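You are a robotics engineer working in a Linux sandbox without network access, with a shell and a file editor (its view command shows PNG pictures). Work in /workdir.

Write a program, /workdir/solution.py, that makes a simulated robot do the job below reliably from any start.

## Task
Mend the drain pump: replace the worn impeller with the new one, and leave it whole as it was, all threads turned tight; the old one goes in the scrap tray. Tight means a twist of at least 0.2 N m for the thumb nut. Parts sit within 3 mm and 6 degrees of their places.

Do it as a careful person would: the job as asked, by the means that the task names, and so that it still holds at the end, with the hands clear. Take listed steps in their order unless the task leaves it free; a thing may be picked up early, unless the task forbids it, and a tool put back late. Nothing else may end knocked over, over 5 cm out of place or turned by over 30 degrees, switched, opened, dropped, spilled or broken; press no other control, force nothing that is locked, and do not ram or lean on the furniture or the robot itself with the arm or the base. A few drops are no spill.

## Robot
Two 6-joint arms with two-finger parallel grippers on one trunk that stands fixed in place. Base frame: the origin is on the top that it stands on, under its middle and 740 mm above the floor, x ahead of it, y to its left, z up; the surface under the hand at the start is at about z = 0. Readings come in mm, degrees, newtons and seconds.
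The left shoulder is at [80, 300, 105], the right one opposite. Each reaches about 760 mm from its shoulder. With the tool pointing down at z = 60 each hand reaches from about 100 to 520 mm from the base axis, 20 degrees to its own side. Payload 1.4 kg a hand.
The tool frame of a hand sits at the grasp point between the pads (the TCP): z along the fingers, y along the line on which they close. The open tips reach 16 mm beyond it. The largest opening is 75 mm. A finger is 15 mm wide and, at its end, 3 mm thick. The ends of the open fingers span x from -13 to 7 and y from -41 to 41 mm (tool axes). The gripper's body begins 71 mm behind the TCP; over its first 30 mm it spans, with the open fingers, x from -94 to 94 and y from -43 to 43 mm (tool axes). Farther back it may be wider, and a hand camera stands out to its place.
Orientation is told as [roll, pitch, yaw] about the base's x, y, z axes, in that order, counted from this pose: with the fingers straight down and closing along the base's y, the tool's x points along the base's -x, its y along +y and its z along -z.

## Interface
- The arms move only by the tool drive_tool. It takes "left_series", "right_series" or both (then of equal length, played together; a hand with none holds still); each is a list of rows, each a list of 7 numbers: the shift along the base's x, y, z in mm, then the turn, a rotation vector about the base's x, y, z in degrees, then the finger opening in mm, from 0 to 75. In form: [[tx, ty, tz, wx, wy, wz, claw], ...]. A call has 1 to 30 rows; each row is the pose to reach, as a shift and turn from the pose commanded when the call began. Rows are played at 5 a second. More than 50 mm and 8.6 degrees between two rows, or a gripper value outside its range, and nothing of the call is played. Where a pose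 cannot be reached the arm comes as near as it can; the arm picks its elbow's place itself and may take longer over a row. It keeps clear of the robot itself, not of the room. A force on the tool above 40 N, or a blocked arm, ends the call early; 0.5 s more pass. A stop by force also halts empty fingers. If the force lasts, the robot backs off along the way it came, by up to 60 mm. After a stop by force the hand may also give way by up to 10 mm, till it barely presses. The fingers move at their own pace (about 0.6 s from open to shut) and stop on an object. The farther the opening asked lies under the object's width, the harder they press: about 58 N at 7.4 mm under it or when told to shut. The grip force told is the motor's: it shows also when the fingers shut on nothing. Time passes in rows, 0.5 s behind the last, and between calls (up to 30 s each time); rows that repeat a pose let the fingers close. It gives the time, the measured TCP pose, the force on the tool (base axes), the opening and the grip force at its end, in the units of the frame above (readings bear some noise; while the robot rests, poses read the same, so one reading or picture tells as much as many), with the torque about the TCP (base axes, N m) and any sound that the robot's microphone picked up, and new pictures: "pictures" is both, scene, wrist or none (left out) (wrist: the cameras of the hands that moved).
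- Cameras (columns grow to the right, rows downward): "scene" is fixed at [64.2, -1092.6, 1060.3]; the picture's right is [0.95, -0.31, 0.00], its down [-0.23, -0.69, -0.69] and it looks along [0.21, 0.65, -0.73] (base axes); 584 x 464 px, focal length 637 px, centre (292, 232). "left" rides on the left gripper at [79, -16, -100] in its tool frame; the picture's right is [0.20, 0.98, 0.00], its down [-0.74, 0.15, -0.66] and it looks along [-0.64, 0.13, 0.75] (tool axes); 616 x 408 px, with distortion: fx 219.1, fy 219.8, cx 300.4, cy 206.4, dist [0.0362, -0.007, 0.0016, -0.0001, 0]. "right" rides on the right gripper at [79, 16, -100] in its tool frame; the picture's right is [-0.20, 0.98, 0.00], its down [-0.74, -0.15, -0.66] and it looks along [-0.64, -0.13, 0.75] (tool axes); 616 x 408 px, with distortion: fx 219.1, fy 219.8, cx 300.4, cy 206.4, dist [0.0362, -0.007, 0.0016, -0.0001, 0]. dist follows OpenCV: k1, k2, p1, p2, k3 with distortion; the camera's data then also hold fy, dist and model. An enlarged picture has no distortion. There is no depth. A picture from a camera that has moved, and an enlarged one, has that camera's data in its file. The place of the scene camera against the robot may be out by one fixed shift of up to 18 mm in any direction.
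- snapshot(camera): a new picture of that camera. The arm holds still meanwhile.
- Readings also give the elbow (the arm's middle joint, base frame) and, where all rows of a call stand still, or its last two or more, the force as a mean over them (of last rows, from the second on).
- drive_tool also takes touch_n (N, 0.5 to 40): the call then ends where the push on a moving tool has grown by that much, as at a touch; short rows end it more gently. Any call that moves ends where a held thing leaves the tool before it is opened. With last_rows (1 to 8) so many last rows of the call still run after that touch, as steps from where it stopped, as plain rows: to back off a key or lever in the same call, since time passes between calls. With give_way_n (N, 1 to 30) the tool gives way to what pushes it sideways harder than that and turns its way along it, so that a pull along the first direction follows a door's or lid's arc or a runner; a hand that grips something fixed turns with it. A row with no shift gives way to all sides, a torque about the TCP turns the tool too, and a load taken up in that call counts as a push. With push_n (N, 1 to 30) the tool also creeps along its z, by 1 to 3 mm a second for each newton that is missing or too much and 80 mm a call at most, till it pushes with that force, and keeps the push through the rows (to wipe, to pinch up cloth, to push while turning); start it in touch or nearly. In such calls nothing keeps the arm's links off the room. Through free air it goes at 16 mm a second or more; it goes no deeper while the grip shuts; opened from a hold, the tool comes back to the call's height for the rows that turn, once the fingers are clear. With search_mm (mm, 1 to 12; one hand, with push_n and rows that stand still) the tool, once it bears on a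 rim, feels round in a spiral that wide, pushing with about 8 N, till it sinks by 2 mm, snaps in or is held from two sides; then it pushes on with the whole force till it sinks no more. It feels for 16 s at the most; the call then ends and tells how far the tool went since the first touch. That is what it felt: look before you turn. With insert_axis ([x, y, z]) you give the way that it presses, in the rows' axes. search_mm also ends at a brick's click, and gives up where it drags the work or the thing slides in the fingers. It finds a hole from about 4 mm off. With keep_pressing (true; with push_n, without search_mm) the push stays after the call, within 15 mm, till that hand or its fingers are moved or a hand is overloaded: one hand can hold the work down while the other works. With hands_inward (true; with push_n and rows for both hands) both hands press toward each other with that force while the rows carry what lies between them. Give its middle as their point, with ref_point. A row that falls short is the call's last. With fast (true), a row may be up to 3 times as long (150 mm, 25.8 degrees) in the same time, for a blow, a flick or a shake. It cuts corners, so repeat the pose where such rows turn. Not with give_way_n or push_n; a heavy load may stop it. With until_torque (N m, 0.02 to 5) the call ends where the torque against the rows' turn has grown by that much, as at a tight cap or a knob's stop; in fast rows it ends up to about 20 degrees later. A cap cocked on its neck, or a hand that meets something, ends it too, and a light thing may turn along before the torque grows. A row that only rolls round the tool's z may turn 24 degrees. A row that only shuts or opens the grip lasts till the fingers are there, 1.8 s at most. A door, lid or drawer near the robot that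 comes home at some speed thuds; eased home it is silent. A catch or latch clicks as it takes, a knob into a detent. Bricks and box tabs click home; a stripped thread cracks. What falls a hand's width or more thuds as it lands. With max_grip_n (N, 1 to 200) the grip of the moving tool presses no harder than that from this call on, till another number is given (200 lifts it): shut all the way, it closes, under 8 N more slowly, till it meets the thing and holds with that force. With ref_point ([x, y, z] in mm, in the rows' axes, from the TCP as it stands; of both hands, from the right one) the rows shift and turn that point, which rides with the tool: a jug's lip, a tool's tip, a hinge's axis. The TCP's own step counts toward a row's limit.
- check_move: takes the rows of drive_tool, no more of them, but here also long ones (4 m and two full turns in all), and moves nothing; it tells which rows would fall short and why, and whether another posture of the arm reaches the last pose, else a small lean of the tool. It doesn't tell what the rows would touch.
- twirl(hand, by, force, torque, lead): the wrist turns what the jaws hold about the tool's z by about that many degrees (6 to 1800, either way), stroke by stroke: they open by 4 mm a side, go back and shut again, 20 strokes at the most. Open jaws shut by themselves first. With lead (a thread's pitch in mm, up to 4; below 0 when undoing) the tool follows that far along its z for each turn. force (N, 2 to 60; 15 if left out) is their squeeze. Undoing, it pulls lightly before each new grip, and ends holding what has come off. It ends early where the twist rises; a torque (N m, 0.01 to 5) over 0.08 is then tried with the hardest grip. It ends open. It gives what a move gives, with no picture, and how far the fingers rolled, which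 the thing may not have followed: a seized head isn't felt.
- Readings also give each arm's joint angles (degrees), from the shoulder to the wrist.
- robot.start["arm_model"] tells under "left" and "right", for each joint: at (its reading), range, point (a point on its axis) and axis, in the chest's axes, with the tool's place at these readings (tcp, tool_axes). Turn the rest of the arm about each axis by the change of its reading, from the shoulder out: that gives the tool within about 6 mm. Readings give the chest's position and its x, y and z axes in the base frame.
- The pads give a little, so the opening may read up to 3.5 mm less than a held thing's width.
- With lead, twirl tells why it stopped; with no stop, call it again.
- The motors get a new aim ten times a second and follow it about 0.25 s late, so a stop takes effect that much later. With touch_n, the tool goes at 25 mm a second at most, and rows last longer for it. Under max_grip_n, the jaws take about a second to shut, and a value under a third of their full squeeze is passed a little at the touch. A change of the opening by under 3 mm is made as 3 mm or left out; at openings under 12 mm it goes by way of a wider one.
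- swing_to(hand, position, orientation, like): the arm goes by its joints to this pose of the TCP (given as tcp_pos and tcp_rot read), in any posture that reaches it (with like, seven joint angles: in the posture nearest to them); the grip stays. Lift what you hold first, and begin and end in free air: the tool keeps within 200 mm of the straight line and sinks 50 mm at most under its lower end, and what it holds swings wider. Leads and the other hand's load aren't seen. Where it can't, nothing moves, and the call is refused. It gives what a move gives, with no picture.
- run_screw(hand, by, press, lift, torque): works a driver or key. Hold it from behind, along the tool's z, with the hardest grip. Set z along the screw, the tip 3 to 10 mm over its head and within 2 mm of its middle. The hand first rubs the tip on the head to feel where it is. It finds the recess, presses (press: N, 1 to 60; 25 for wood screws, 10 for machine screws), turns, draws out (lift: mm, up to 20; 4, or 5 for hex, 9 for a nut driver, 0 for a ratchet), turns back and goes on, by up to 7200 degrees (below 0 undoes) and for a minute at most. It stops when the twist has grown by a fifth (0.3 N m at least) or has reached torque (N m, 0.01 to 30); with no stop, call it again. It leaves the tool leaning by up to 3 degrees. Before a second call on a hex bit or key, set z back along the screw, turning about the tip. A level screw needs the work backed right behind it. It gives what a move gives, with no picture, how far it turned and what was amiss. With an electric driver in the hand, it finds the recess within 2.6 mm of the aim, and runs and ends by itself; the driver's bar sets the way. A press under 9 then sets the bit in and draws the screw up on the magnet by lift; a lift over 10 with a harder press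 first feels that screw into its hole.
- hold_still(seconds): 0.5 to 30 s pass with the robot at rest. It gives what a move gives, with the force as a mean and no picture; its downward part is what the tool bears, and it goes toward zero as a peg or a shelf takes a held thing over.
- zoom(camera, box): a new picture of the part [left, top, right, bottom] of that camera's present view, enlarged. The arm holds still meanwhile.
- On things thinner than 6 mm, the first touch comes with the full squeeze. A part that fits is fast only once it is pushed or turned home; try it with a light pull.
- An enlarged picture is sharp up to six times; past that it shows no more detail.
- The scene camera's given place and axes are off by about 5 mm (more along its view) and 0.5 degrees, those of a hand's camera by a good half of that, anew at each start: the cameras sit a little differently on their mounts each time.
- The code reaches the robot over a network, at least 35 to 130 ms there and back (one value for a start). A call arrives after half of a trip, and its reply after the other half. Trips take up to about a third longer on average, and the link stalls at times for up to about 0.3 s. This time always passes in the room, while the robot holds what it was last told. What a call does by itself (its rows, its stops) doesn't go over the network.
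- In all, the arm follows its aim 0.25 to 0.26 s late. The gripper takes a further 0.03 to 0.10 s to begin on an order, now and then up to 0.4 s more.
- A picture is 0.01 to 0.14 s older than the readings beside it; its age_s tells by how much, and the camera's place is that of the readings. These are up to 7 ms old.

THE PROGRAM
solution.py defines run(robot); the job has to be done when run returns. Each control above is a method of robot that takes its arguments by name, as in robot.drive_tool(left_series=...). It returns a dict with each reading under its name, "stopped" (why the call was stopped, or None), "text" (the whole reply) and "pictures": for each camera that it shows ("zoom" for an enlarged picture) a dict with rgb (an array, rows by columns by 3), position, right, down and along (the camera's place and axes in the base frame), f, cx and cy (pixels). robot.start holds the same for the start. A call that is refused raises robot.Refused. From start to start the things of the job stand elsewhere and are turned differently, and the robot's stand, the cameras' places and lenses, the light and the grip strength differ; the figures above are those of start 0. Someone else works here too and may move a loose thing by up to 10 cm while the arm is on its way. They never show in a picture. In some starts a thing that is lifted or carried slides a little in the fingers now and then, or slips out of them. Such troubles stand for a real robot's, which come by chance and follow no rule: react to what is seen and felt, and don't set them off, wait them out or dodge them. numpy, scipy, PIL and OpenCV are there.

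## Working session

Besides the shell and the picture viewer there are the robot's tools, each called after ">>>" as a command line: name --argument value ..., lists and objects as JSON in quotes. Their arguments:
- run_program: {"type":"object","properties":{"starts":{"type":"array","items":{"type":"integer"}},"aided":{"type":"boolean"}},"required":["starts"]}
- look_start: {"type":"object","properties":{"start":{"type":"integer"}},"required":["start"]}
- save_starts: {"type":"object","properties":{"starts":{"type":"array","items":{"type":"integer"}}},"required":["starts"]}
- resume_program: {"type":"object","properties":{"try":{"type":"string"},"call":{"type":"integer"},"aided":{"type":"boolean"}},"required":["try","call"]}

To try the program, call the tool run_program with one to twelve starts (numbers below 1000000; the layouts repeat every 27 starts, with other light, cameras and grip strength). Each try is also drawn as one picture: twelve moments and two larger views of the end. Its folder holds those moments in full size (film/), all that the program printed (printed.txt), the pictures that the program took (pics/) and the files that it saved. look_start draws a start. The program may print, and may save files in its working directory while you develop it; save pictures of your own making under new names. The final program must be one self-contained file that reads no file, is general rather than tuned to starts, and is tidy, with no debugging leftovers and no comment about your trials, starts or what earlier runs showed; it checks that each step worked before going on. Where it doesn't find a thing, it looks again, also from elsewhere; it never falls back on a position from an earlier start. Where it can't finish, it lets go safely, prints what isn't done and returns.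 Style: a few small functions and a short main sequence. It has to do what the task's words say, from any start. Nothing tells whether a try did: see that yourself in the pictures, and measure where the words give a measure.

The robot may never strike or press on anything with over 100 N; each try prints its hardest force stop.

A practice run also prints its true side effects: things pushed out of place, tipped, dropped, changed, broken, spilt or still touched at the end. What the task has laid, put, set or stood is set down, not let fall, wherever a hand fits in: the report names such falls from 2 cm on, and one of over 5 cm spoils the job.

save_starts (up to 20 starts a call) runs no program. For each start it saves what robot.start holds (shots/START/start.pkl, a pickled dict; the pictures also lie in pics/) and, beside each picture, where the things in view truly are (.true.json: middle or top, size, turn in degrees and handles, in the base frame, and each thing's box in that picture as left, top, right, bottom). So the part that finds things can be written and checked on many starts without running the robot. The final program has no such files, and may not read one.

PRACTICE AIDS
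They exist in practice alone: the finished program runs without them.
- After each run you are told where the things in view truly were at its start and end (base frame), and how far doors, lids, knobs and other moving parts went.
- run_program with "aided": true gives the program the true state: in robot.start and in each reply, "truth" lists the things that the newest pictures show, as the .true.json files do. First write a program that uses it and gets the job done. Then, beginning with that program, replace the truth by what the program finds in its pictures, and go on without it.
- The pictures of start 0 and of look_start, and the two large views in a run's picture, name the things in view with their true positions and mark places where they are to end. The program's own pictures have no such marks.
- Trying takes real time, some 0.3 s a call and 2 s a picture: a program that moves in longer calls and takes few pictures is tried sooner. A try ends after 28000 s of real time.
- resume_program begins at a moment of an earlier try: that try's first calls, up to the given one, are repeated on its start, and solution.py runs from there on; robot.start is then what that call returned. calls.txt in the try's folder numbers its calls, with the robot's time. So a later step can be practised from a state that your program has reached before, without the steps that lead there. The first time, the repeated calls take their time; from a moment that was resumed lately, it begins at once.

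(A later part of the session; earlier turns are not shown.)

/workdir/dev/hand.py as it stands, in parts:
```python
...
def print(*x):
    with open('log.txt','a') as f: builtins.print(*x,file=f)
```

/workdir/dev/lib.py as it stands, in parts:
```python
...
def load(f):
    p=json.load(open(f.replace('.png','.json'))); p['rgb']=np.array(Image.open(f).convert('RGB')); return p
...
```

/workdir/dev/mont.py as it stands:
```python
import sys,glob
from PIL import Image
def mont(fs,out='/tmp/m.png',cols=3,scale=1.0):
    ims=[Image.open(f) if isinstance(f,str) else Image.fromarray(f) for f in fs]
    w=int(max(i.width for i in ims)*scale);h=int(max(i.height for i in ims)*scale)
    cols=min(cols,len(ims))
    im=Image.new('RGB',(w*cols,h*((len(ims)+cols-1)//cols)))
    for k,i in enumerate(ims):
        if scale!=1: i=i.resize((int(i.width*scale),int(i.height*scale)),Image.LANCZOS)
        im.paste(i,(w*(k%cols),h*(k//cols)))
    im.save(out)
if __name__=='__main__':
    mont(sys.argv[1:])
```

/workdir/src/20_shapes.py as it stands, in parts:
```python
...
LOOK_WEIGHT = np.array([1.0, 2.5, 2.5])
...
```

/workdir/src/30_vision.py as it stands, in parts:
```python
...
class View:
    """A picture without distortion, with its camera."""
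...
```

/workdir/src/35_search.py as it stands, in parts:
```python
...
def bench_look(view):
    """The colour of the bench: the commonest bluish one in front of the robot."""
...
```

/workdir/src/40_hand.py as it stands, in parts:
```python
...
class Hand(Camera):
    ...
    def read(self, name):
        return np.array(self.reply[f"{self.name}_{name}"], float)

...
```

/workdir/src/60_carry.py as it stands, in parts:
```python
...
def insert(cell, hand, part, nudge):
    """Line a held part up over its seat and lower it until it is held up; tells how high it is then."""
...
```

```bash
cd /workdir && show(){ echo "== $1 $2"; sed -n "$2p" runs/032_start$1/log.txt | grep -v '^    \.' | cut -c1-165; }; show 24 422,460; show 6 480,498; show 26 368,418; show 13 564,574
```

```text
== 24 422,460
   see 82 pump 0.79 [275.2  35.2   1.7] [  -0.5   -1.7 -166.1] (278, 36, 51, -167, 0)
   see 82 worn impeller 0.57 [277.8  35.8  72.9] [  -0.2   -2.  -165.7] (278, 36, 82, -167, 0)
  miss [-0.2 -0.3 -2.2] 0.75 [ 0.3  2.  -0.5 -0.4  1.1  0.7]
   see 83 pump 0.75 [275.8  35.3   1.7] [  -0.6   -1.7 -166.1] (278, 36, 51, -167, 0)
   see 83 worn impeller 0.54 [278.2  35.6  73.4] [  -0.2   -1.8 -170.9] (278, 36, 82, -167, 0)
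   see 83 worn impeller 0.52 [277.8  34.9  71.8] [  -0.5   -1.6 -165.7] (278, 36, 82, -167, 0)
TROUBLE the worn impeller is not where it should be
   see 84 pump 0.86 [276.8  33.7   2. ] [  -0.5   -1.7 -166.4] (278, 36, 51, -167, 0)
   see 84 worn impeller 0.61 [279.1  33.5  73.9] [  -0.    -1.7 -170.7] (278, 36, 82, -167, 0)
STEP scrap worn impeller call 268 710
 plan worn impeller 8.45 right
 travel right level 90 [279.7  33.6 137.9] [56.3 13.4 85.8 55.9 90.3  2.3]
   see 85 pump 0.85 [275.8  34.4   2.3] [  -0.5   -1.7 -166.2] (278, 36, 51, -167, 0)
   see 85 worn impeller 0.65 [278.2  34.5  73.7] [  -0.2   -1.7 -170.4] (278, 36, 82, -167, 0)
  miss [ -0.3   0.7 -28.8] 0.43 [0. 0. 0. 0. 0. 0.]
   see 86 pump 0.8 [275.1  34.9   1.7] [  -0.5   -1.8 -166.2] (278, 36, 51, -167, 0)
   see 86 worn impeller 0.54 [278.   35.3  72.4] [   0.    -2.6 -166.3] (278, 36, 82, -167, 0)
   see 86 worn impeller 0.55 [278.   35.3  72.4] [  -0.1   -2.4 -166.1] (278, 36, 82, -167, 0)
  miss [ 0.3  0.6 -2.8] 4.51 [-0.7  1.5  0.1  0.2  0.9 -0.7]
   see 87 pump 0.79 [275.5  35.1   1.8] [  -0.5   -1.8 -166.1] (278, 36, 51, -167, 0)
   see 87 worn impeller 0.6 [278.3  35.4  72.5] [   0.1   -2.4 -165.4] (278, 36, 82, -167, 0)
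  miss [0.9 0.7 0.4] 0.67 [-0.5  2.3 -1.5  0.5 -0.3 -0.3]
   see 88 pump 0.76 [275.8  35.1   1.8] [  -0.6   -1.7 -166.2] (278, 36, 51, -167, 0)
   see 88 worn impeller 0.51 [278.2  34.9  73.6] [  -0.6   -1.6 -165.9] (278, 36, 82, -167, 0)
   see 88 worn impeller 0.52 [278.1  34.7  73.9] [  -0.6   -1.6 -166.1] (278, 36, 82, -167, 0)
TROUBLE the worn impeller is not where it should be
   see 89 pump 0.87 [275.8  33.5   1.5] [  -0.4   -1.7 -166.2] (278, 36, 51, -167, 0)
== 6 480,498
   see 99 pump 0.91 [ 461.9 -343.3    1.8] [  2.   -0.9 -78. ] (455, -342, 51, -77, 0)
   see 99 worn impeller 0.94 [ 459.5 -342.8   71.5] [  2.1  -1.  -78. ] (455, -342, 82, -77, 0)
  miss [-0.3 -1.1 -4.8] 0.5 [ 1.  -0.8  1.2  1.8 -1.   2.2]
   see 100 pump 0.92 [ 462.  -343.4    1.6] [  2.   -0.9 -78.1] (455, -342, 51, -77, 0)
   see 100 worn impeller 0.94 [ 459.5 -342.9   71.3] [  2.2  -1.  -77.9] (455, -342, 82, -77, 0)
  miss [-0.4  0.5 -1.6] 0.23 [ 1.2 -1.6  4.6 -0.4  0.   1.7]
   see 101 pump 0.88 [ 461.3 -343.1    2.3] [  2.1  -1.  -78.1] (455, -342, 51, -77, 0)
   see 101 worn impeller 0.91 [ 458.7 -342.5   72.1] [  2.3  -1.  -77.9] (455, -342, 82, -77, 0)
TROUBLE the worn impeller is not where it should be
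   see 102 pump 0.94 [ 462.2 -344.9    2.1] [  1.6  -0.8 -78.1] (455, -342, 51, -77, 0)
   see 102 worn impeller 0.65 [ 459.5 -344.    74.8] [  2.   -1.1 -78.4] (455, -342, 82, -77, 0)
STEP scrap worn impeller call 298 754
 plan worn impeller 1.65 right
== 26 368,418
   see 77 cover 0.86 [251.4 -77.5  72. ] [ -0.2  -0.6 -57.1] (245, -79, 96, -59, 0)
  lift 6.2
 travel right level 170 [ 284.3 -394.7   88.9] [-22.9  -6.  115.6  60.8  89.7   1.4]
  covered 257 315 821
TROUBLE something lies where the cover was to go
STEP park cover call 230 640
 travel right level 90 [ 404.3 -419.7   88.9] [-19.2  20.5  85.7  64.2  89.7   1.5]
  covered 240 296 821
TROUBLE something lies where the cover was to go
STEP park cover call 234 645
 travel right level 90 [ 509.2 -295.    88.9] [ 0.6 43.2 50.4 76.8 89.7  1.2]
  covered 250 308 821
TROUBLE something lies where the cover was to go
STEP park cover call 238 651
 travel right level 90 [ 564.2 -404.8   88.9] [-11.7  64.1  14.5  91.9  89.8   1. ]
  covered 279 330 821
TROUBLE something lies where the cover was to go
STEP park cover call 242 657
 travel right level 90 [ 644.2 -255.1   88.9] [ 4.4 67.  14.5 89.  89.8  0.5]
  covered 0 401 821
   see 78 cover 0.86 [ 658.1 -251.    51.9] [ 21.6   6.2 -99.2] (642, -253, 74, -100, 23)
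   see 79 cover 0.31 [ 650.6 -257.4   -1.2] [  5.3   1.3 -96.6] (636, -259, 26, -105, 0)
TROUBLE the cover is not where it should be
 travel right level 90 [ 270.  -296.9  200. ] [  0.9 -15.1  97.6  82.6  90.   -0. ]
== 13 564,574
 travel left level 90 [290.6 341.2  90.7] [ 10.3  -5.8 115.1  63.4  89.9  -0.3]
   see 113 cover 0.13 [291.7 340.8  -8.6] [ -1.9  -0.8 -95.3] (206, 398, 26, -95, 0)
TROUBLE the cover is not where it should be
   candidate [440. 300.   0.] 0.57
   spot 114 cover 0.08 [471.5 309.9   6.4] [ -0.    0.  -85.5] (206, 398, 26, -95, 0)
```

```bash
cd /workdir && sed -n '488,491p' runs/032_start6/log.txt | cut -c1-160; ls runs/032_start26/pics | sed -n '95,110p'; python3 - <<'E'
import sys,glob; sys.path.insert(0,'dev')
from mont import mont
from PIL import Image
import numpy as np
L=lambda s,n:np.array(Image.open('runs/032_start%d/fit%03d.jpg'%(s,n)))
ov=[f for f in sorted(glob.glob('runs/032_start26/pics/*right.png'))]
print(ov)
mont([L(0,223),L(10,188),L(6,248),L(0,120),L(24,83),L(24,88),L(8,58),L(0,224)]+[f for f in ov if 220<int(f.split('/')[-1].split('_')[0])<236][:1],cols=3)
E
```

```text
   see 101 pump 0.88 [ 461.3 -343.1    2.3] [  2.1  -1.  -78.1] (455, -342, 51, -77, 0)
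   see 101 worn impeller 0.91 [ 458.7 -342.5   72.1] [  2.3  -1.  -77.9] (455, -342, 82, -77, 0)
    . 294 517.0 r 1 [ 454.1 -340.9   98.6] lag [-0.8  0.5 -0.6] F [ 1.9 -1.   1.6] T [3 9 1] gap 26.4 52.3  
TROUBLE the worn impeller is not where it should be
128_zoom.json
128_zoom.png
130_zoom.json
130_zoom.png
133_zoom.json
133_zoom.png
135_zoom.json
135_zoom.png
138_zoom.json
138_zoom.png
140_zoom.json
140_zoom.png
143_zoom.json
143_zoom.png
145_zoom.json
145_zoom.png
['runs/032_start26/pics/000_right.png', 'runs/032_start26/pics/032_right.png', 'runs/032_start26/pics/037_right.png', 'runs/032_start26/pics/100_right.png', 'runs/032_start26/pics/167_right.png', 'runs/032_start26/pics/239_right.png', 'runs/032_start26/pics/267_right.png', 'runs/032_start26/pics/271_right.png', 'runs/032_start26/pics/275_right.png', 'runs/032_start26/pics/280_right.png', 'runs/032_start26/pics/284_right.png', 'runs/032_start26/pics/297_right.png', 'runs/032_start26/pics/299_right.png', 'runs/032_start26/pics/750_right.png']
```

View /tmp/m.png

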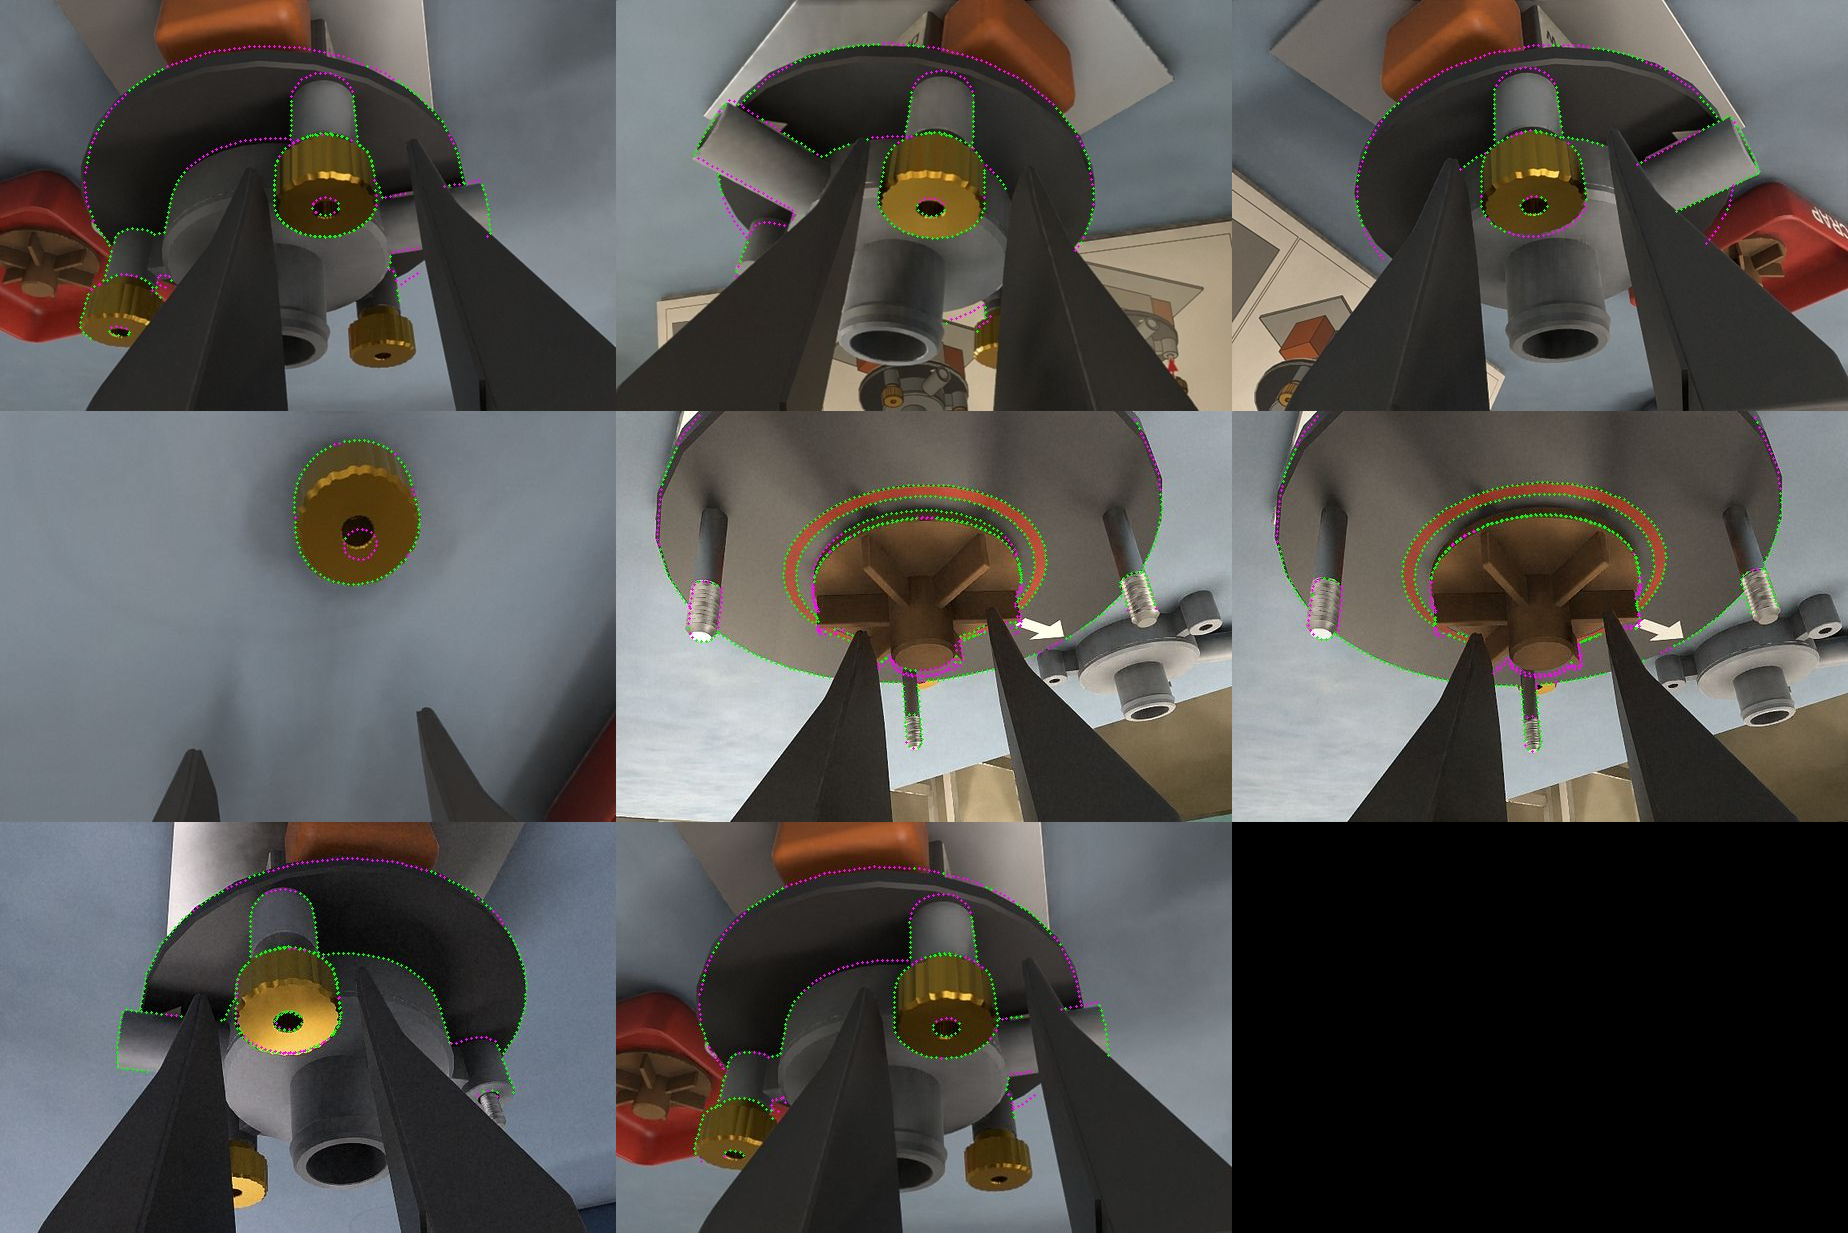

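```bash
cd /workdir && cat > /tmp/t9.py <<'E'
exec(open('dev/lib.py').read())
ims=[]
for f in ['032_start26/pics/267','032_start26/pics/275','032_start26/pics/284']:
    v=View(load('runs/%s_right.png'%f)); b=bench_look(v); print((b/LOOK_WEIGHT).round(2).tolist())
    light, yellow, red = cv2.split(cv2.blur(v.looks, (3, 3)) - b.astype(np.float32))
    bare = (abs(yellow + red) < 0.14) & (abs(yellow - red) < 0.12) & (light > -0.75) & (light < 0.4)
    im=v.rgb.copy(); im[~bare,0]=255; ims+=[v.rgb,im]
mont(ims,cols=2)
E
python3 /tmp/t9.py; grep -h covered runs/032_*/log.txt | tr '\n' ';'
```

```text
[4.22, -0.09, -0.11]
[4.97, -0.02, -0.05]
[5.07, -0.02, -0.05]
  covered 0 57 57;  covered 0 57 57;  covered 0 57 57;  covered 0 309 821;  covered 0 57 57;  covered 0 57 57;  covered 0 57 57;  covered 0 338 821;  covered 0 57 57;  covered 0 57 57;  covered 0 57 57;  covered 0 351 821;  covered 0 57 57;  covered 0 57 57;  covered 0 57 57;  covered 0 386 821;  covered 0 57 57;  covered 0 57 57;  covered 0 57 57;  covered 0 310 821;  covered 0 57 57;  covered 0 57 57;  covered 0 57 57;  covered 0 378 821;  covered 0 57 57;  covered 0 57 57;  covered 0 57 57;  covered 0 380 821;  covered 0 57 57;  covered 0 57 57;  covered 0 57 57;  covered 0 367 821;  covered 0 57 57;  covered 0 57 57;  covered 0 57 57;  covered 257 315 821;  covered 240 296 821;  covered 250 308 821;  covered 279 330 821;  covered 0 401 821;  covered 0 57 57;  covered 0 57 57;  covered 0 57 57;  covered 0 316 821;  covered 0 57 57;  covered 0 57 57;  covered 0 57 57;  covered 0 321 821;  covered 0 57 57;  covered 0 57 57;  covered 0 57 57;  covered 0 323 821;
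```

View /tmp/m.png

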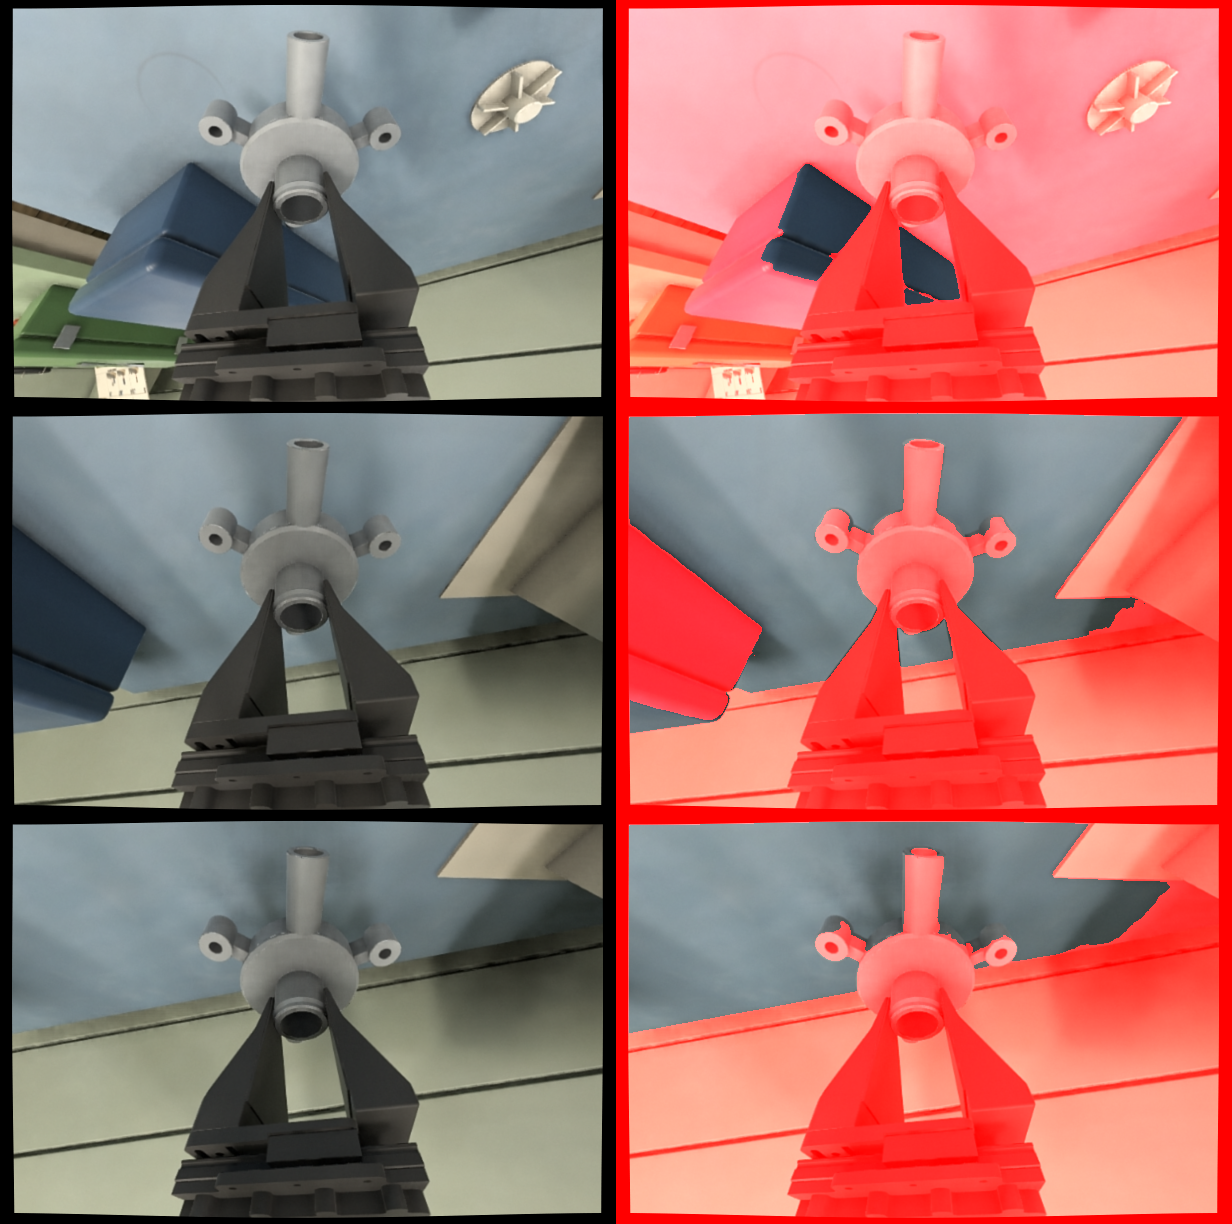

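```bash
cd /workdir && wc -l src/* && cat src/10_geometry.py src/20_shapes.py src/30_vision.py
```

```text
  157 src/10_geometry.py
  129 src/20_shapes.py
  158 src/30_vision.py
   84 src/35_search.py
  155 src/40_hand.py
  181 src/50_cell.py
  219 src/60_carry.py
  126 src/70_nuts.py
  120 src/80_main.py
 1329 total
"""Replace the impeller of a drain pump.

Poses are 4x4 matrices in the base frame (mm, degrees). The arms' readings are a little
off, so every grip and every fit is lined up by a hand camera: a solid model of the part
is laid on the edges in the picture, which gives its pose relative to the fingers.
"""
import contextlib
import itertools

import cv2
import numpy as np
from numpy.linalg import inv, norm
from scipy.ndimage import binary_opening, distance_transform_edt, gaussian_filter1d
from scipy.spatial import ConvexHull
from scipy.spatial.transform import Rotation


class Trouble(Exception):
    """A step did not work."""


# ---------------------------------------------------------------- geometry

DOWN = np.diag([-1.0, 1.0, -1.0])
UP = np.array([0.0, 0.0, 1.0])
GRIP = np.array([-2.0, 0.0, 9.0])      # where the pads hold a part, in the tool frame
SHOULDER = {"left": np.array([60.0, 300.0, 105.0]), "right": np.array([60.0, -300.0, 105.0])}
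UPPER_ARM, FOREARM, ELBOW_BEND, WRIST_LINK = 264.1, 252.2, 13.76, 74.0
WRIST = np.array([-44.0, 0.0, -166.3])  # where the last two axes meet, in the tool frame
JOINT_RANGE = np.array([[-140, -80, 22, -85, 8, -114], [140, 110, 168, 85, 172, 114]])


def turn(vector):
    return Rotation.from_rotvec(np.radians(vector)).as_matrix()


def turn_between(start, end):
    return np.degrees(Rotation.from_matrix(end[:3, :3] @ start[:3, :3].T).as_rotvec())


def pose(position=(0, 0, 0), rotation=np.eye(3)):
    matrix = np.eye(4)
    matrix[:3, :3], matrix[:3, 3] = rotation, position
    return matrix


def upright(x=0.0, y=0.0, z=0.0, yaw=0.0):
    return pose((x, y, z), turn(UP * yaw))


def yawed(*yaws):
    return [upright(yaw=yaw) for yaw in yaws]


def apply(frame, points):
    return np.asarray(points, float) @ frame[:3, :3].T + frame[:3, 3]


def place_of(frame):
    return frame[:3, 3]


def bearing(vector):
    return np.degrees(np.arctan2(vector[1], vector[0]))


def yaw_of(frame):
    return bearing(frame[:3, 0])


def tilt_of(frame):
    return np.degrees(np.arccos(np.clip(frame[2, 2], -1, 1)))


def wrapped(angle, period=360.0):
    return (angle + period / 2) % period - period / 2


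def raised(frame, height):
    return pose(UP * height) @ frame


def swung(frame, centre, vector):
    """The frame turned about a point."""
    rotation = turn(vector)
    return pose(centre - rotation @ centre, rotation) @ frame


def between(start, end, share):
    return pose(place_of(start) + share * (place_of(end) - place_of(start)),
                turn(share * turn_between(start, end)) @ start[:3, :3])


def levelled(frame, centre):
    """The frame turned most of the way to the nearest attitude in which a part stands or lies."""
    axis, off = np.cross(frame[:3, 2], UP), wrapped(tilt_of(frame), 90)
    return swung(frame, centre, axis / (norm(axis) + 1e-9) * (off - np.clip(0.7 * off, -5, 5)))


def slid_onto(axis, frame, point, eye):
    """The frame, shifted along the line of sight to a point until that point is nearest to an axis."""
    start, end = apply(inv(axis), [eye, point])[:, :2]
    return pose((point - eye) * (end @ (start - end)) / norm(start - end) ** 2) @ frame


def gripping(point, yaw, lean):
    """Tool pose with the pads on a point; the fingers lean toward the bearing `yaw`."""
    rotation = turn(UP * yaw) @ turn([0, -lean, 0]) @ DOWN
    return pose(point - rotation @ GRIP, rotation)


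def joint_angles(side, tool):
    """The six joint angles that give a tool pose; an outstretched arm if it is too far."""
    wrist = apply(tool, WRIST) - SHOULDER[side]
    swing = bearing(wrist)
    x, _, z = (turn(UP * -swing) @ tool[:3, :3]).T
    pitch = np.arctan2(z[0], -z[2])
    out = norm(wrist[:2]) - 20 - WRIST_LINK * np.sin(pitch)
    up = wrist[2] + WRIST_LINK * np.cos(pitch)
    span = np.clip(np.hypot(out, up), 20, UPPER_ARM + FOREARM - 0.01)
    lift = np.degrees(np.arctan2(out, up) - np.arccos(
        (UPPER_ARM ** 2 + span ** 2 - FOREARM ** 2) / (2 * UPPER_ARM * span)))
    elbow = 180 + ELBOW_BEND - np.degrees(np.arccos(
        (UPPER_ARM ** 2 + FOREARM ** 2 - span ** 2) / (2 * UPPER_ARM * FOREARM)))
    back = -np.array([np.cos(pitch), 0, np.sin(pitch)])
    roll = np.degrees(np.arctan2(np.cross(back, x) @ z, back @ x))
    return np.array([swing, lift, elbow, 180 - np.degrees(pitch) - lift - elbow,
                     90 + np.degrees(np.arcsin(z[1])), roll])


def arm_frames(side, angles):
    """Frames of the upper arm, forearm, wrist link and tool; a link runs along its z."""
    swing, lift, elbow, bend, sway, roll = angles
    upper = pose(SHOULDER[side], turn(UP * swing)) @ pose((20, 0, 0), turn([0, lift, 0]))
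    fore = upper @ pose(UP * UPPER_ARM, turn([0, elbow - ELBOW_BEND, 0]))
    link = fore @ pose(UP * FOREARM, turn([0, bend + ELBOW_BEND, 0]))
    tool = link @ pose(UP * WRIST_LINK, turn([90 - sway, 0, 0]) @ turn(UP * roll)) @ pose(-WRIST)
    return upper, fore, link, tool


def joint_room(side, tool):
    """Degrees left to the nearest end of a joint's range; negative if out of reach."""
    angles = joint_angles(side, tool)
    return min((angles - JOINT_RANGE[0]).min(), (JOINT_RANGE[1] - angles).min())


def within_reach(side, tool):
    """The pose, leant outward about the pads as far as the wrist needs it, and kept off the joints' ends."""
    pads = apply(tool, GRIP)
    axis = turn(UP * bearing(pads - SHOULDER[side])) @ (0, -1, 0)
    for lean in range(60):
        leant = swung(tool, pads, axis * lean)
        if joint_room(side, leant) >= 0:
            return leant
    return arm_frames(side, joint_angles(side, tool).clip(*JOINT_RANGE))[-1]


# ---------------------------------------------------------------- models of the parts

# Lightness (logarithm), yellowness and redness, counted from those of the bench.
LOOK_WEIGHT = np.array([1.0, 2.5, 2.5])
LOOKS = {name: np.array(look) * LOOK_WEIGHT for name, look in dict(
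    bench=(0, 0, 0), brass=(-0.4, 0.5, 0.17), bore=(-1.3, 0.42, 0.19), grey=(-0.18, 0.045, 0.05),
    black=(-0.92, 0.045, 0.055), steel=(-0.1, 0.055, 0.065), red=(-0.4, 0.14, 0.45),
    white=(0.25, 0.08, 0.07), worn=(-0.25, 0.23, 0.19), copper=(-0.65, 0.28, 0.3),
    finger=(-1.1, 0.045, 0.055)).items()}


class Solid:
    """A convex piece of a part."""

    def __init__(self, look, points, planes=None):
        self.look, self.points = look, np.array(points, float)
        self.planes = planes if planes is not None else np.unique(
            ConvexHull(self.points).equations.round(5), axis=0)


def lathe(look, *rings, sides=32):
    """A round solid from (radius, height) pairs."""
    angles = np.arange(sides) * 2 * np.pi / sides
    return [Solid(look, [(r * np.cos(a), r * np.sin(a), z) for r, z in rings for a in angles])]


def patch(look, radius, height):
    """A round spot of another colour on a face."""
    return lathe(look, (radius, height), (radius, height + 0.03), sides=24 if radius < 20 else 32)


def prism(look, corners, zs):
    return [Solid(look, [(*corner, z) for corner in corners for z in zs])]


def block(look, xs, ys, zs):
    return prism(look, itertools.product(xs, ys), zs)


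def placed(frame, solids):
    back = inv(frame)
    return [Solid(s.look, apply(frame, s.points), s.planes @ back) for s in solids]


def repeated(frames, solids):
    return [solid for frame in frames for solid in placed(frame, solids)]


def fingers(gap):
    tip = [(5.7, 0, 14.7), (-5.1, 0, 14.7), (5.7, 2.9, 14.7), (-5.1, 2.9, 14.7)]
    knee = [(5.6, 0.4, -9.9), (-28.7, 0.3, -9.9), (5.6, 7.3, -9.9), (-28.7, 3, -9.9)]
    root = [(7.2, 4, -45), (-48, 2.6, -45), (7.2, 18.3, -45), (-48, 4, -45)]
    return [Solid("finger", (np.array(piece) + (0, gap / 2, 0)) * (1, side, 1))
            for side in (1, -1) for piece in (tip + knee, knee + root)]


PALM = block("finger", (-94, 15), (-70, 70), (-100, -45))
PLATE_TOP, NUT_SEAT, STUD_TOP = 70.0, 90.0, 102.0
STUDS = [way @ upright(56) for way in yawed(90, 210, 330)]
NUT = (lathe("brass", (12.7, 6), (12.7, 17.3), (12, 18)) + lathe("brass", (8, 0), (8, 6.5))
       + patch("bore", 3.27, 18) + patch("bore", 3.27, -0.03))
NUT_FLIPPED = pose(UP * 21, turn([180, 0, 0]))
NUT_LYING = [way @ pose((-11, 0, 12.7), turn([0, 90, 0])) for way in yawed(*range(0, 360, 30))]
COVER = (lathe("grey", (39.1, 0), (39.1, 20.8), (34, 26.2))
         + lathe("grey", (15.8, 20), (16.7, 47), (15.8, 51.8))
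         + patch("black", 11.9, 51.8)
         + placed(pose(UP * 11.5, turn([90, 0, 0])), lathe("grey", (9.6, 30), (9.6, 72)))
         + repeated(STUDS, lathe("grey", (9.1, 0), (9.1, 20)) + patch("black", 3.8, 20)
                    + block("grey", (-20, -6), (-4, 4), (0, 14))))
ARROW = (block("white", (-2.5, 2.5), (-54.5, -42), (0, 0.03))
         + prism("white", [(-7.4, -53.8), (7.4, -53.8), (0, -64.8)], (0, 0.03)))
MOTOR = (lathe("black", (67.65, 63.8), (67.65, PLATE_TOP)) + placed(upright(z=PLATE_TOP), ARROW)
         + patch("red", 37.9, PLATE_TOP) + patch("black", 34.55, PLATE_TOP + 0.03)
         + repeated(STUDS, lathe("black", (2.9, PLATE_TOP), (2.9, 90), sides=16)
                    + lathe("steel", (2.9, 90), (2.9, 100), (1.8, STUD_TOP), sides=16))
         + block("steel", (-84.5, 84.5), (-64.5, 64.5), (3.5, 6.5)) + block("copper", (-62, 62), (-20, 20), (8, 50))
         + block("grey", (-30, 30), (-32, 32), (6, 63)))
TRAY_CORNER = [(48, 60), (54, 58.4), (58.4, 54), (60, 48)]
TRAY = repeated(yawed(0, 90, 180, 270), prism("red", [(0, 0), *TRAY_CORNER, (60, -48)], (0, 4))
                + block("red", (56, 60), (-49, 49), (0, 28)) + prism("red", TRAY_CORNER, (0, 28)))


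def impeller(look):
    vane = block(look, (5, 28.9), (-1.1, 1.1), (2, 13.1))
    return (lathe(look, (30.15, 0.1), (30.15, 2.95)) + lathe(look, (9, 2), (9, 23), (8, 24))
            + repeated(yawed(*range(0, 360, 60)), vane))


class Part:
    """A thing of the job. `local` is its pose on its `carrier`: a hand, another part, or nothing.

    It looks the same after a turn by `period`, and may be found in any of its `attitudes`. The pads
    take it at the height `grip`, where it is `width` wide. It is clear of the pump when it is `entry`
    above its `seat` there.
    """

    def __init__(self, name, model, period, grip=0.0, width=0.0, entry=0.0, seat=None, fallen=()):
        self.name, self.model, self.period, self.attitudes = name, model, period, [np.eye(4), *fallen]
        self.grip, self.width, self.entry, self.seat = grip, width, entry, seat
        points = np.vstack([solid.points for solid in model])
        spread, self.height = norm(points[:, :2], axis=1), points[:, 2].max()
        self.foot, self.radius = spread.max(), spread[points[:, 2] > self.height / 10].max()
        self.carrier, self.local, self.lost = None, np.eye(4), True

    @property
    def known(self):
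        return not self.lost and (not isinstance(self.carrier, Part) or self.carrier.known)

    @property
    def pose(self):
        return self.local if self.carrier is None else self.carrier.pose @ self.local

    @property
    def middle(self):
        return apply(self.pose, UP * 0.7 * self.height)

    def settle(self, frame, carrier):
        self.carrier, self.lost = carrier, False
        self.local = frame if carrier is None else inv(carrier.pose) @ frame

    def missing(self):
        self.lost = True
        return Trouble(f"the {self.name} is not where it should be")

    def turns(self):
        """The turns that leave the part looking the same."""
        return yawed(*range(0, 360, self.period))


# ---------------------------------------------------------------- fitting a model to a picture

class View:
    """A picture without distortion, with its camera."""

    def __init__(self, picture, correction=np.eye(4)):
        self.rgb, self.f = picture["rgb"], picture["f"]
        self.centre = np.array([picture["cx"], picture["cy"]]) - 0.5
        self.size = np.array(self.rgb.shape[1::-1])
        if "dist" in picture:
            lens, ideal = (np.array([[self.f, 0, self.centre[0]], [0, fy, self.centre[1]], [0, 0, 1]])
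                           for fy in (picture["fy"], self.f))
            self.rgb = cv2.undistort(self.rgb, lens, np.array(picture["dist"]), None, ideal)
        axes = np.array([picture["right"], picture["down"], picture["along"]]).T
        self.camera = pose(picture["position"], Rotation.from_matrix(axes).as_matrix()) @ correction
        r, g, b = cv2.split(self.rgb.astype(np.float32))
        looks = np.dstack([np.log((r + g + b) / 3 + 10), (g - b) / (g + b + 20), (r - g) / (r + g + 20)])
        self.looks = cv2.GaussianBlur((looks * LOOK_WEIGHT).astype(np.float32), (0, 0), 0.8)

    def pixel(self, points):
        local = apply(inv(self.camera), points)
        return local[..., :2] / np.maximum(local[..., 2:], 1) * self.f + self.centre

    def ray(self, pixels):
        flat = (np.asarray(pixels, float) - self.centre) / self.f
        return np.concatenate([flat, np.ones_like(flat[..., :1])], -1) @ self.camera[:3, :3].T

    def shows(self, pixels, border=4):
        return ((pixels > border) & (pixels < self.size - 1 - border)).all(-1)


def first_hit(solids, eye, rays):
    """Index of the solid that each ray meets first (or -1), and how far along the ray."""
    depth, index = np.full(len(rays), np.inf), np.full(len(rays), -1)
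    for number, solid in enumerate(solids):
        slope = rays @ solid.planes[:, :3].T + 1e-12
        reach = -(solid.planes[:, :3] @ eye + solid.planes[:, 3]) / slope
        enter = np.where(slope < 0, reach, 0).max(1)
        hit = (enter < np.where(slope > 0, reach, np.inf).min(1)) & (enter < depth)
        depth[hit], index[hit] = enter[hit], number
    return index, depth


def silhouette(view, solid, spacing=5):
    """Points along a solid's outline, with their outward normals in the picture."""
    pixels = view.pixel(solid.points)
    ring = cv2.convexHull(pixels.astype(np.float32), returnPoints=False)[:, 0]
    ring = np.append(ring, ring[0])
    sides = np.diff(pixels[ring], axis=0)
    lengths = norm(sides, axis=1)
    run = np.append(0, np.cumsum(lengths))
    stops = np.arange(spacing / 2, run[-1], max(spacing, run[-1] / 400))
    side = np.searchsorted(run, stops) - 1
    share = ((stops - run[side]) / lengths[side])[:, None]
    points = solid.points[ring[side]] * (1 - share) + solid.points[ring[side + 1]] * share
    return points, sides[side, ::-1] * (1, -1) / lengths[side, None]


def visible_edges(view, solids, others):
    """Outline points that can be seen, their normals, and the step in looks across them."""
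    outlines = [silhouette(view, solid) for solid in solids]
    owner = np.concatenate([np.full(len(points), i) for i, (points, _) in enumerate(outlines)])
    points, normals = (np.vstack(column) for column in zip(*outlines))
    shown = view.shows(view.pixel(points))
    points, normals, owner = points[shown], normals[shown], owner[shown]
    scene = solids + others
    inner, outer, beyond = (
        first_hit(scene, place_of(view.camera), view.ray(view.pixel(points) + offset * normals))[0]
        for offset in (-0.7, 1.5, 4))
    looks = np.array([LOOKS[solid.look] for solid in scene] + [LOOKS["bench"]])
    steps = looks[outer] - looks[owner]
    at_finger = np.array([solid.look == "finger" for solid in scene] + [False])[outer]
    keep = ((inner == owner) & (norm(steps, axis=1) > 0.15) & ~at_finger
            & (looks[beyond] == looks[outer]).all(1))
    return points[keep], normals[keep], steps[keep]


def edge_response(view, pixels, normals, steps, reach):
    """How much of the expected step the picture has at each offset along each normal."""
    offsets = np.arange(-reach - 3, reach + 4)[None, :, None]
    at = (pixels[:, None] + normals[:, None] * offsets).astype(np.float32)
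    looks = cv2.remap(view.looks, at[..., 0], at[..., 1], cv2.INTER_LINEAR, borderMode=cv2.BORDER_REPLICATE)
    shares = gaussian_filter1d(looks, 0.8, axis=1, order=1)[:, 3:-3] * steps[:, None]
    faint = abs(steps[:, 0]) < 0.2  # light and shade decide which side of such an edge is darker
    shares[faint, :, 0] = abs(shares[faint, :, 0])
    return 3.2 * shares.sum(2) / (steps ** 2).sum(1, keepdims=True)


def best_shift(response, slopes, extent):
    """The shift of the whole model, up to an extent along each axis, that meets the most edges."""
    reach, line = response.shape[1] // 2, np.linspace(-1, 1, 13)
    shifts = np.array(list(itertools.product(line, line, line[::2]))) * extent
    widened = cv2.dilate(response.astype(np.float32), np.ones((1, 1 + 2 * (reach // 12)), np.uint8))
    widened = np.pad(np.minimum(widened, 0.6), ((0, 0), (1, 1)))
    columns = np.rint(shifts @ slopes.T).astype(int).clip(-reach - 1, reach + 1) + reach + 1
    return shifts[widened[np.arange(len(response)), columns].mean(1).argmax()]


def nearest_edges(response, expected, width):
    """Offset of the best edge near the expected one, and how far it can be trusted."""
    reach = response.shape[1] // 2
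    offsets = np.arange(1 - reach, reach)
    middle = response[:, 1:-1]
    peaks = np.where((middle >= response[:, 2:]) & (middle > response[:, :-2]), middle.clip(0), 0)
    best = (peaks ** 0.7 * np.exp(-((offsets - expected[:, None]) / width) ** 2 / 4.5)).argmax(1)
    before, peak, after = (response[np.arange(len(best)), best + i] for i in range(3))
    fraction = (before - after) / np.minimum(2 * (before - 2 * peak + after), -1e-6)
    return offsets[best] + fraction.clip(-0.5, 0.5), np.clip(2 * peak, 0, 1) * (peak > 0.12)


def fit(view, model, guess, others, slack):
    """Pose of a model in a view, and which points of its outline lie on edges there.

    `others` may hide the model. The guess may be off by `slack`: sideways, in height, tilt and yaw.
    """
    pivot = apply(guess, np.mean([solid.points.mean(0) for solid in model], 0))
    slack, scale = np.repeat(slack, (2, 1, 2, 1)), view.f / norm(pivot - place_of(view.camera))
    doubt, widest, total = np.diag(1.0 / slack ** 2), min(1.6 * max(slack[:3]) * scale, 90), np.zeros(6)

    def moved(change):
        return pose(change[:3]) @ swung(guess, pivot, change[3:])

    for reach in [int(r) for r in (widest, widest / 2.5, widest / 6) if r > 7] + [6, 4, 3]:
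        points, normals, steps = visible_edges(view, placed(moved(total), model), list(others))
        if len(points) < 15:
            return guess, np.zeros(1, bool)
        pixels, local = view.pixel(points), apply(inv(moved(total)), points)
        slopes = np.array([((view.pixel(apply(moved(total + 0.01 * axis), local)) - pixels) * normals).sum(1)
                           for axis in np.eye(6)]).T / 0.01
        response = edge_response(view, pixels, normals, steps, reach)
        change = np.zeros(6)
        if reach > 7:
            change[:3] = best_shift(response, slopes[:, :3], 1.2 * slack[:3] * reach / widest)
        for width in (max(reach / 5, 2), max(reach / 10, 1.5), 1.5):
            offsets, trust = nearest_edges(response, slopes @ change, width)
            for _ in range(4):
                weights = 0.2 * trust / (1 + (2 * (offsets - slopes @ change) / width) ** 2) ** 2
                change = np.linalg.solve(slopes.T @ (slopes * weights[:, None]) + doubt,
                                         slopes.T @ (weights * offsets) - doubt @ total)
        total = total + change
    agree = (abs(offsets - slopes @ change) < max(1.5, 0.35 * scale)) & (trust > 0.3)
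    DEV.setdefault('fits', {})[moved(total).tobytes()] = (apply(moved(total), local), agree)  # dev
    return moved(total), agree


def best_fit(view, model, guesses, others, slack, due=0):
    """The fit that explains the most edges, and its quality from 0 to 1; `due` edge points should show."""
    def best(fits):
        return max(fits, key=lambda result: result[1].sum() - 1.5 * (~result[1]).sum())

    frame, agree = best([fit(view, model, guess, others, slack) for guess in guesses])
    if 0.25 < agree.mean() < 0.75:
        frame, agree = best([(frame, agree)] + [fit(view, model, frame @ way, others, np.minimum(slack, 6))
                                                for way in yawed(-5, 0, 5)])
    mark(view, *DEV.pop('fits', {}).get(frame.tobytes(), (np.zeros((0, 3)), [])))  # dev
    return frame, agree.sum() / max(len(agree) + 6, due)
```

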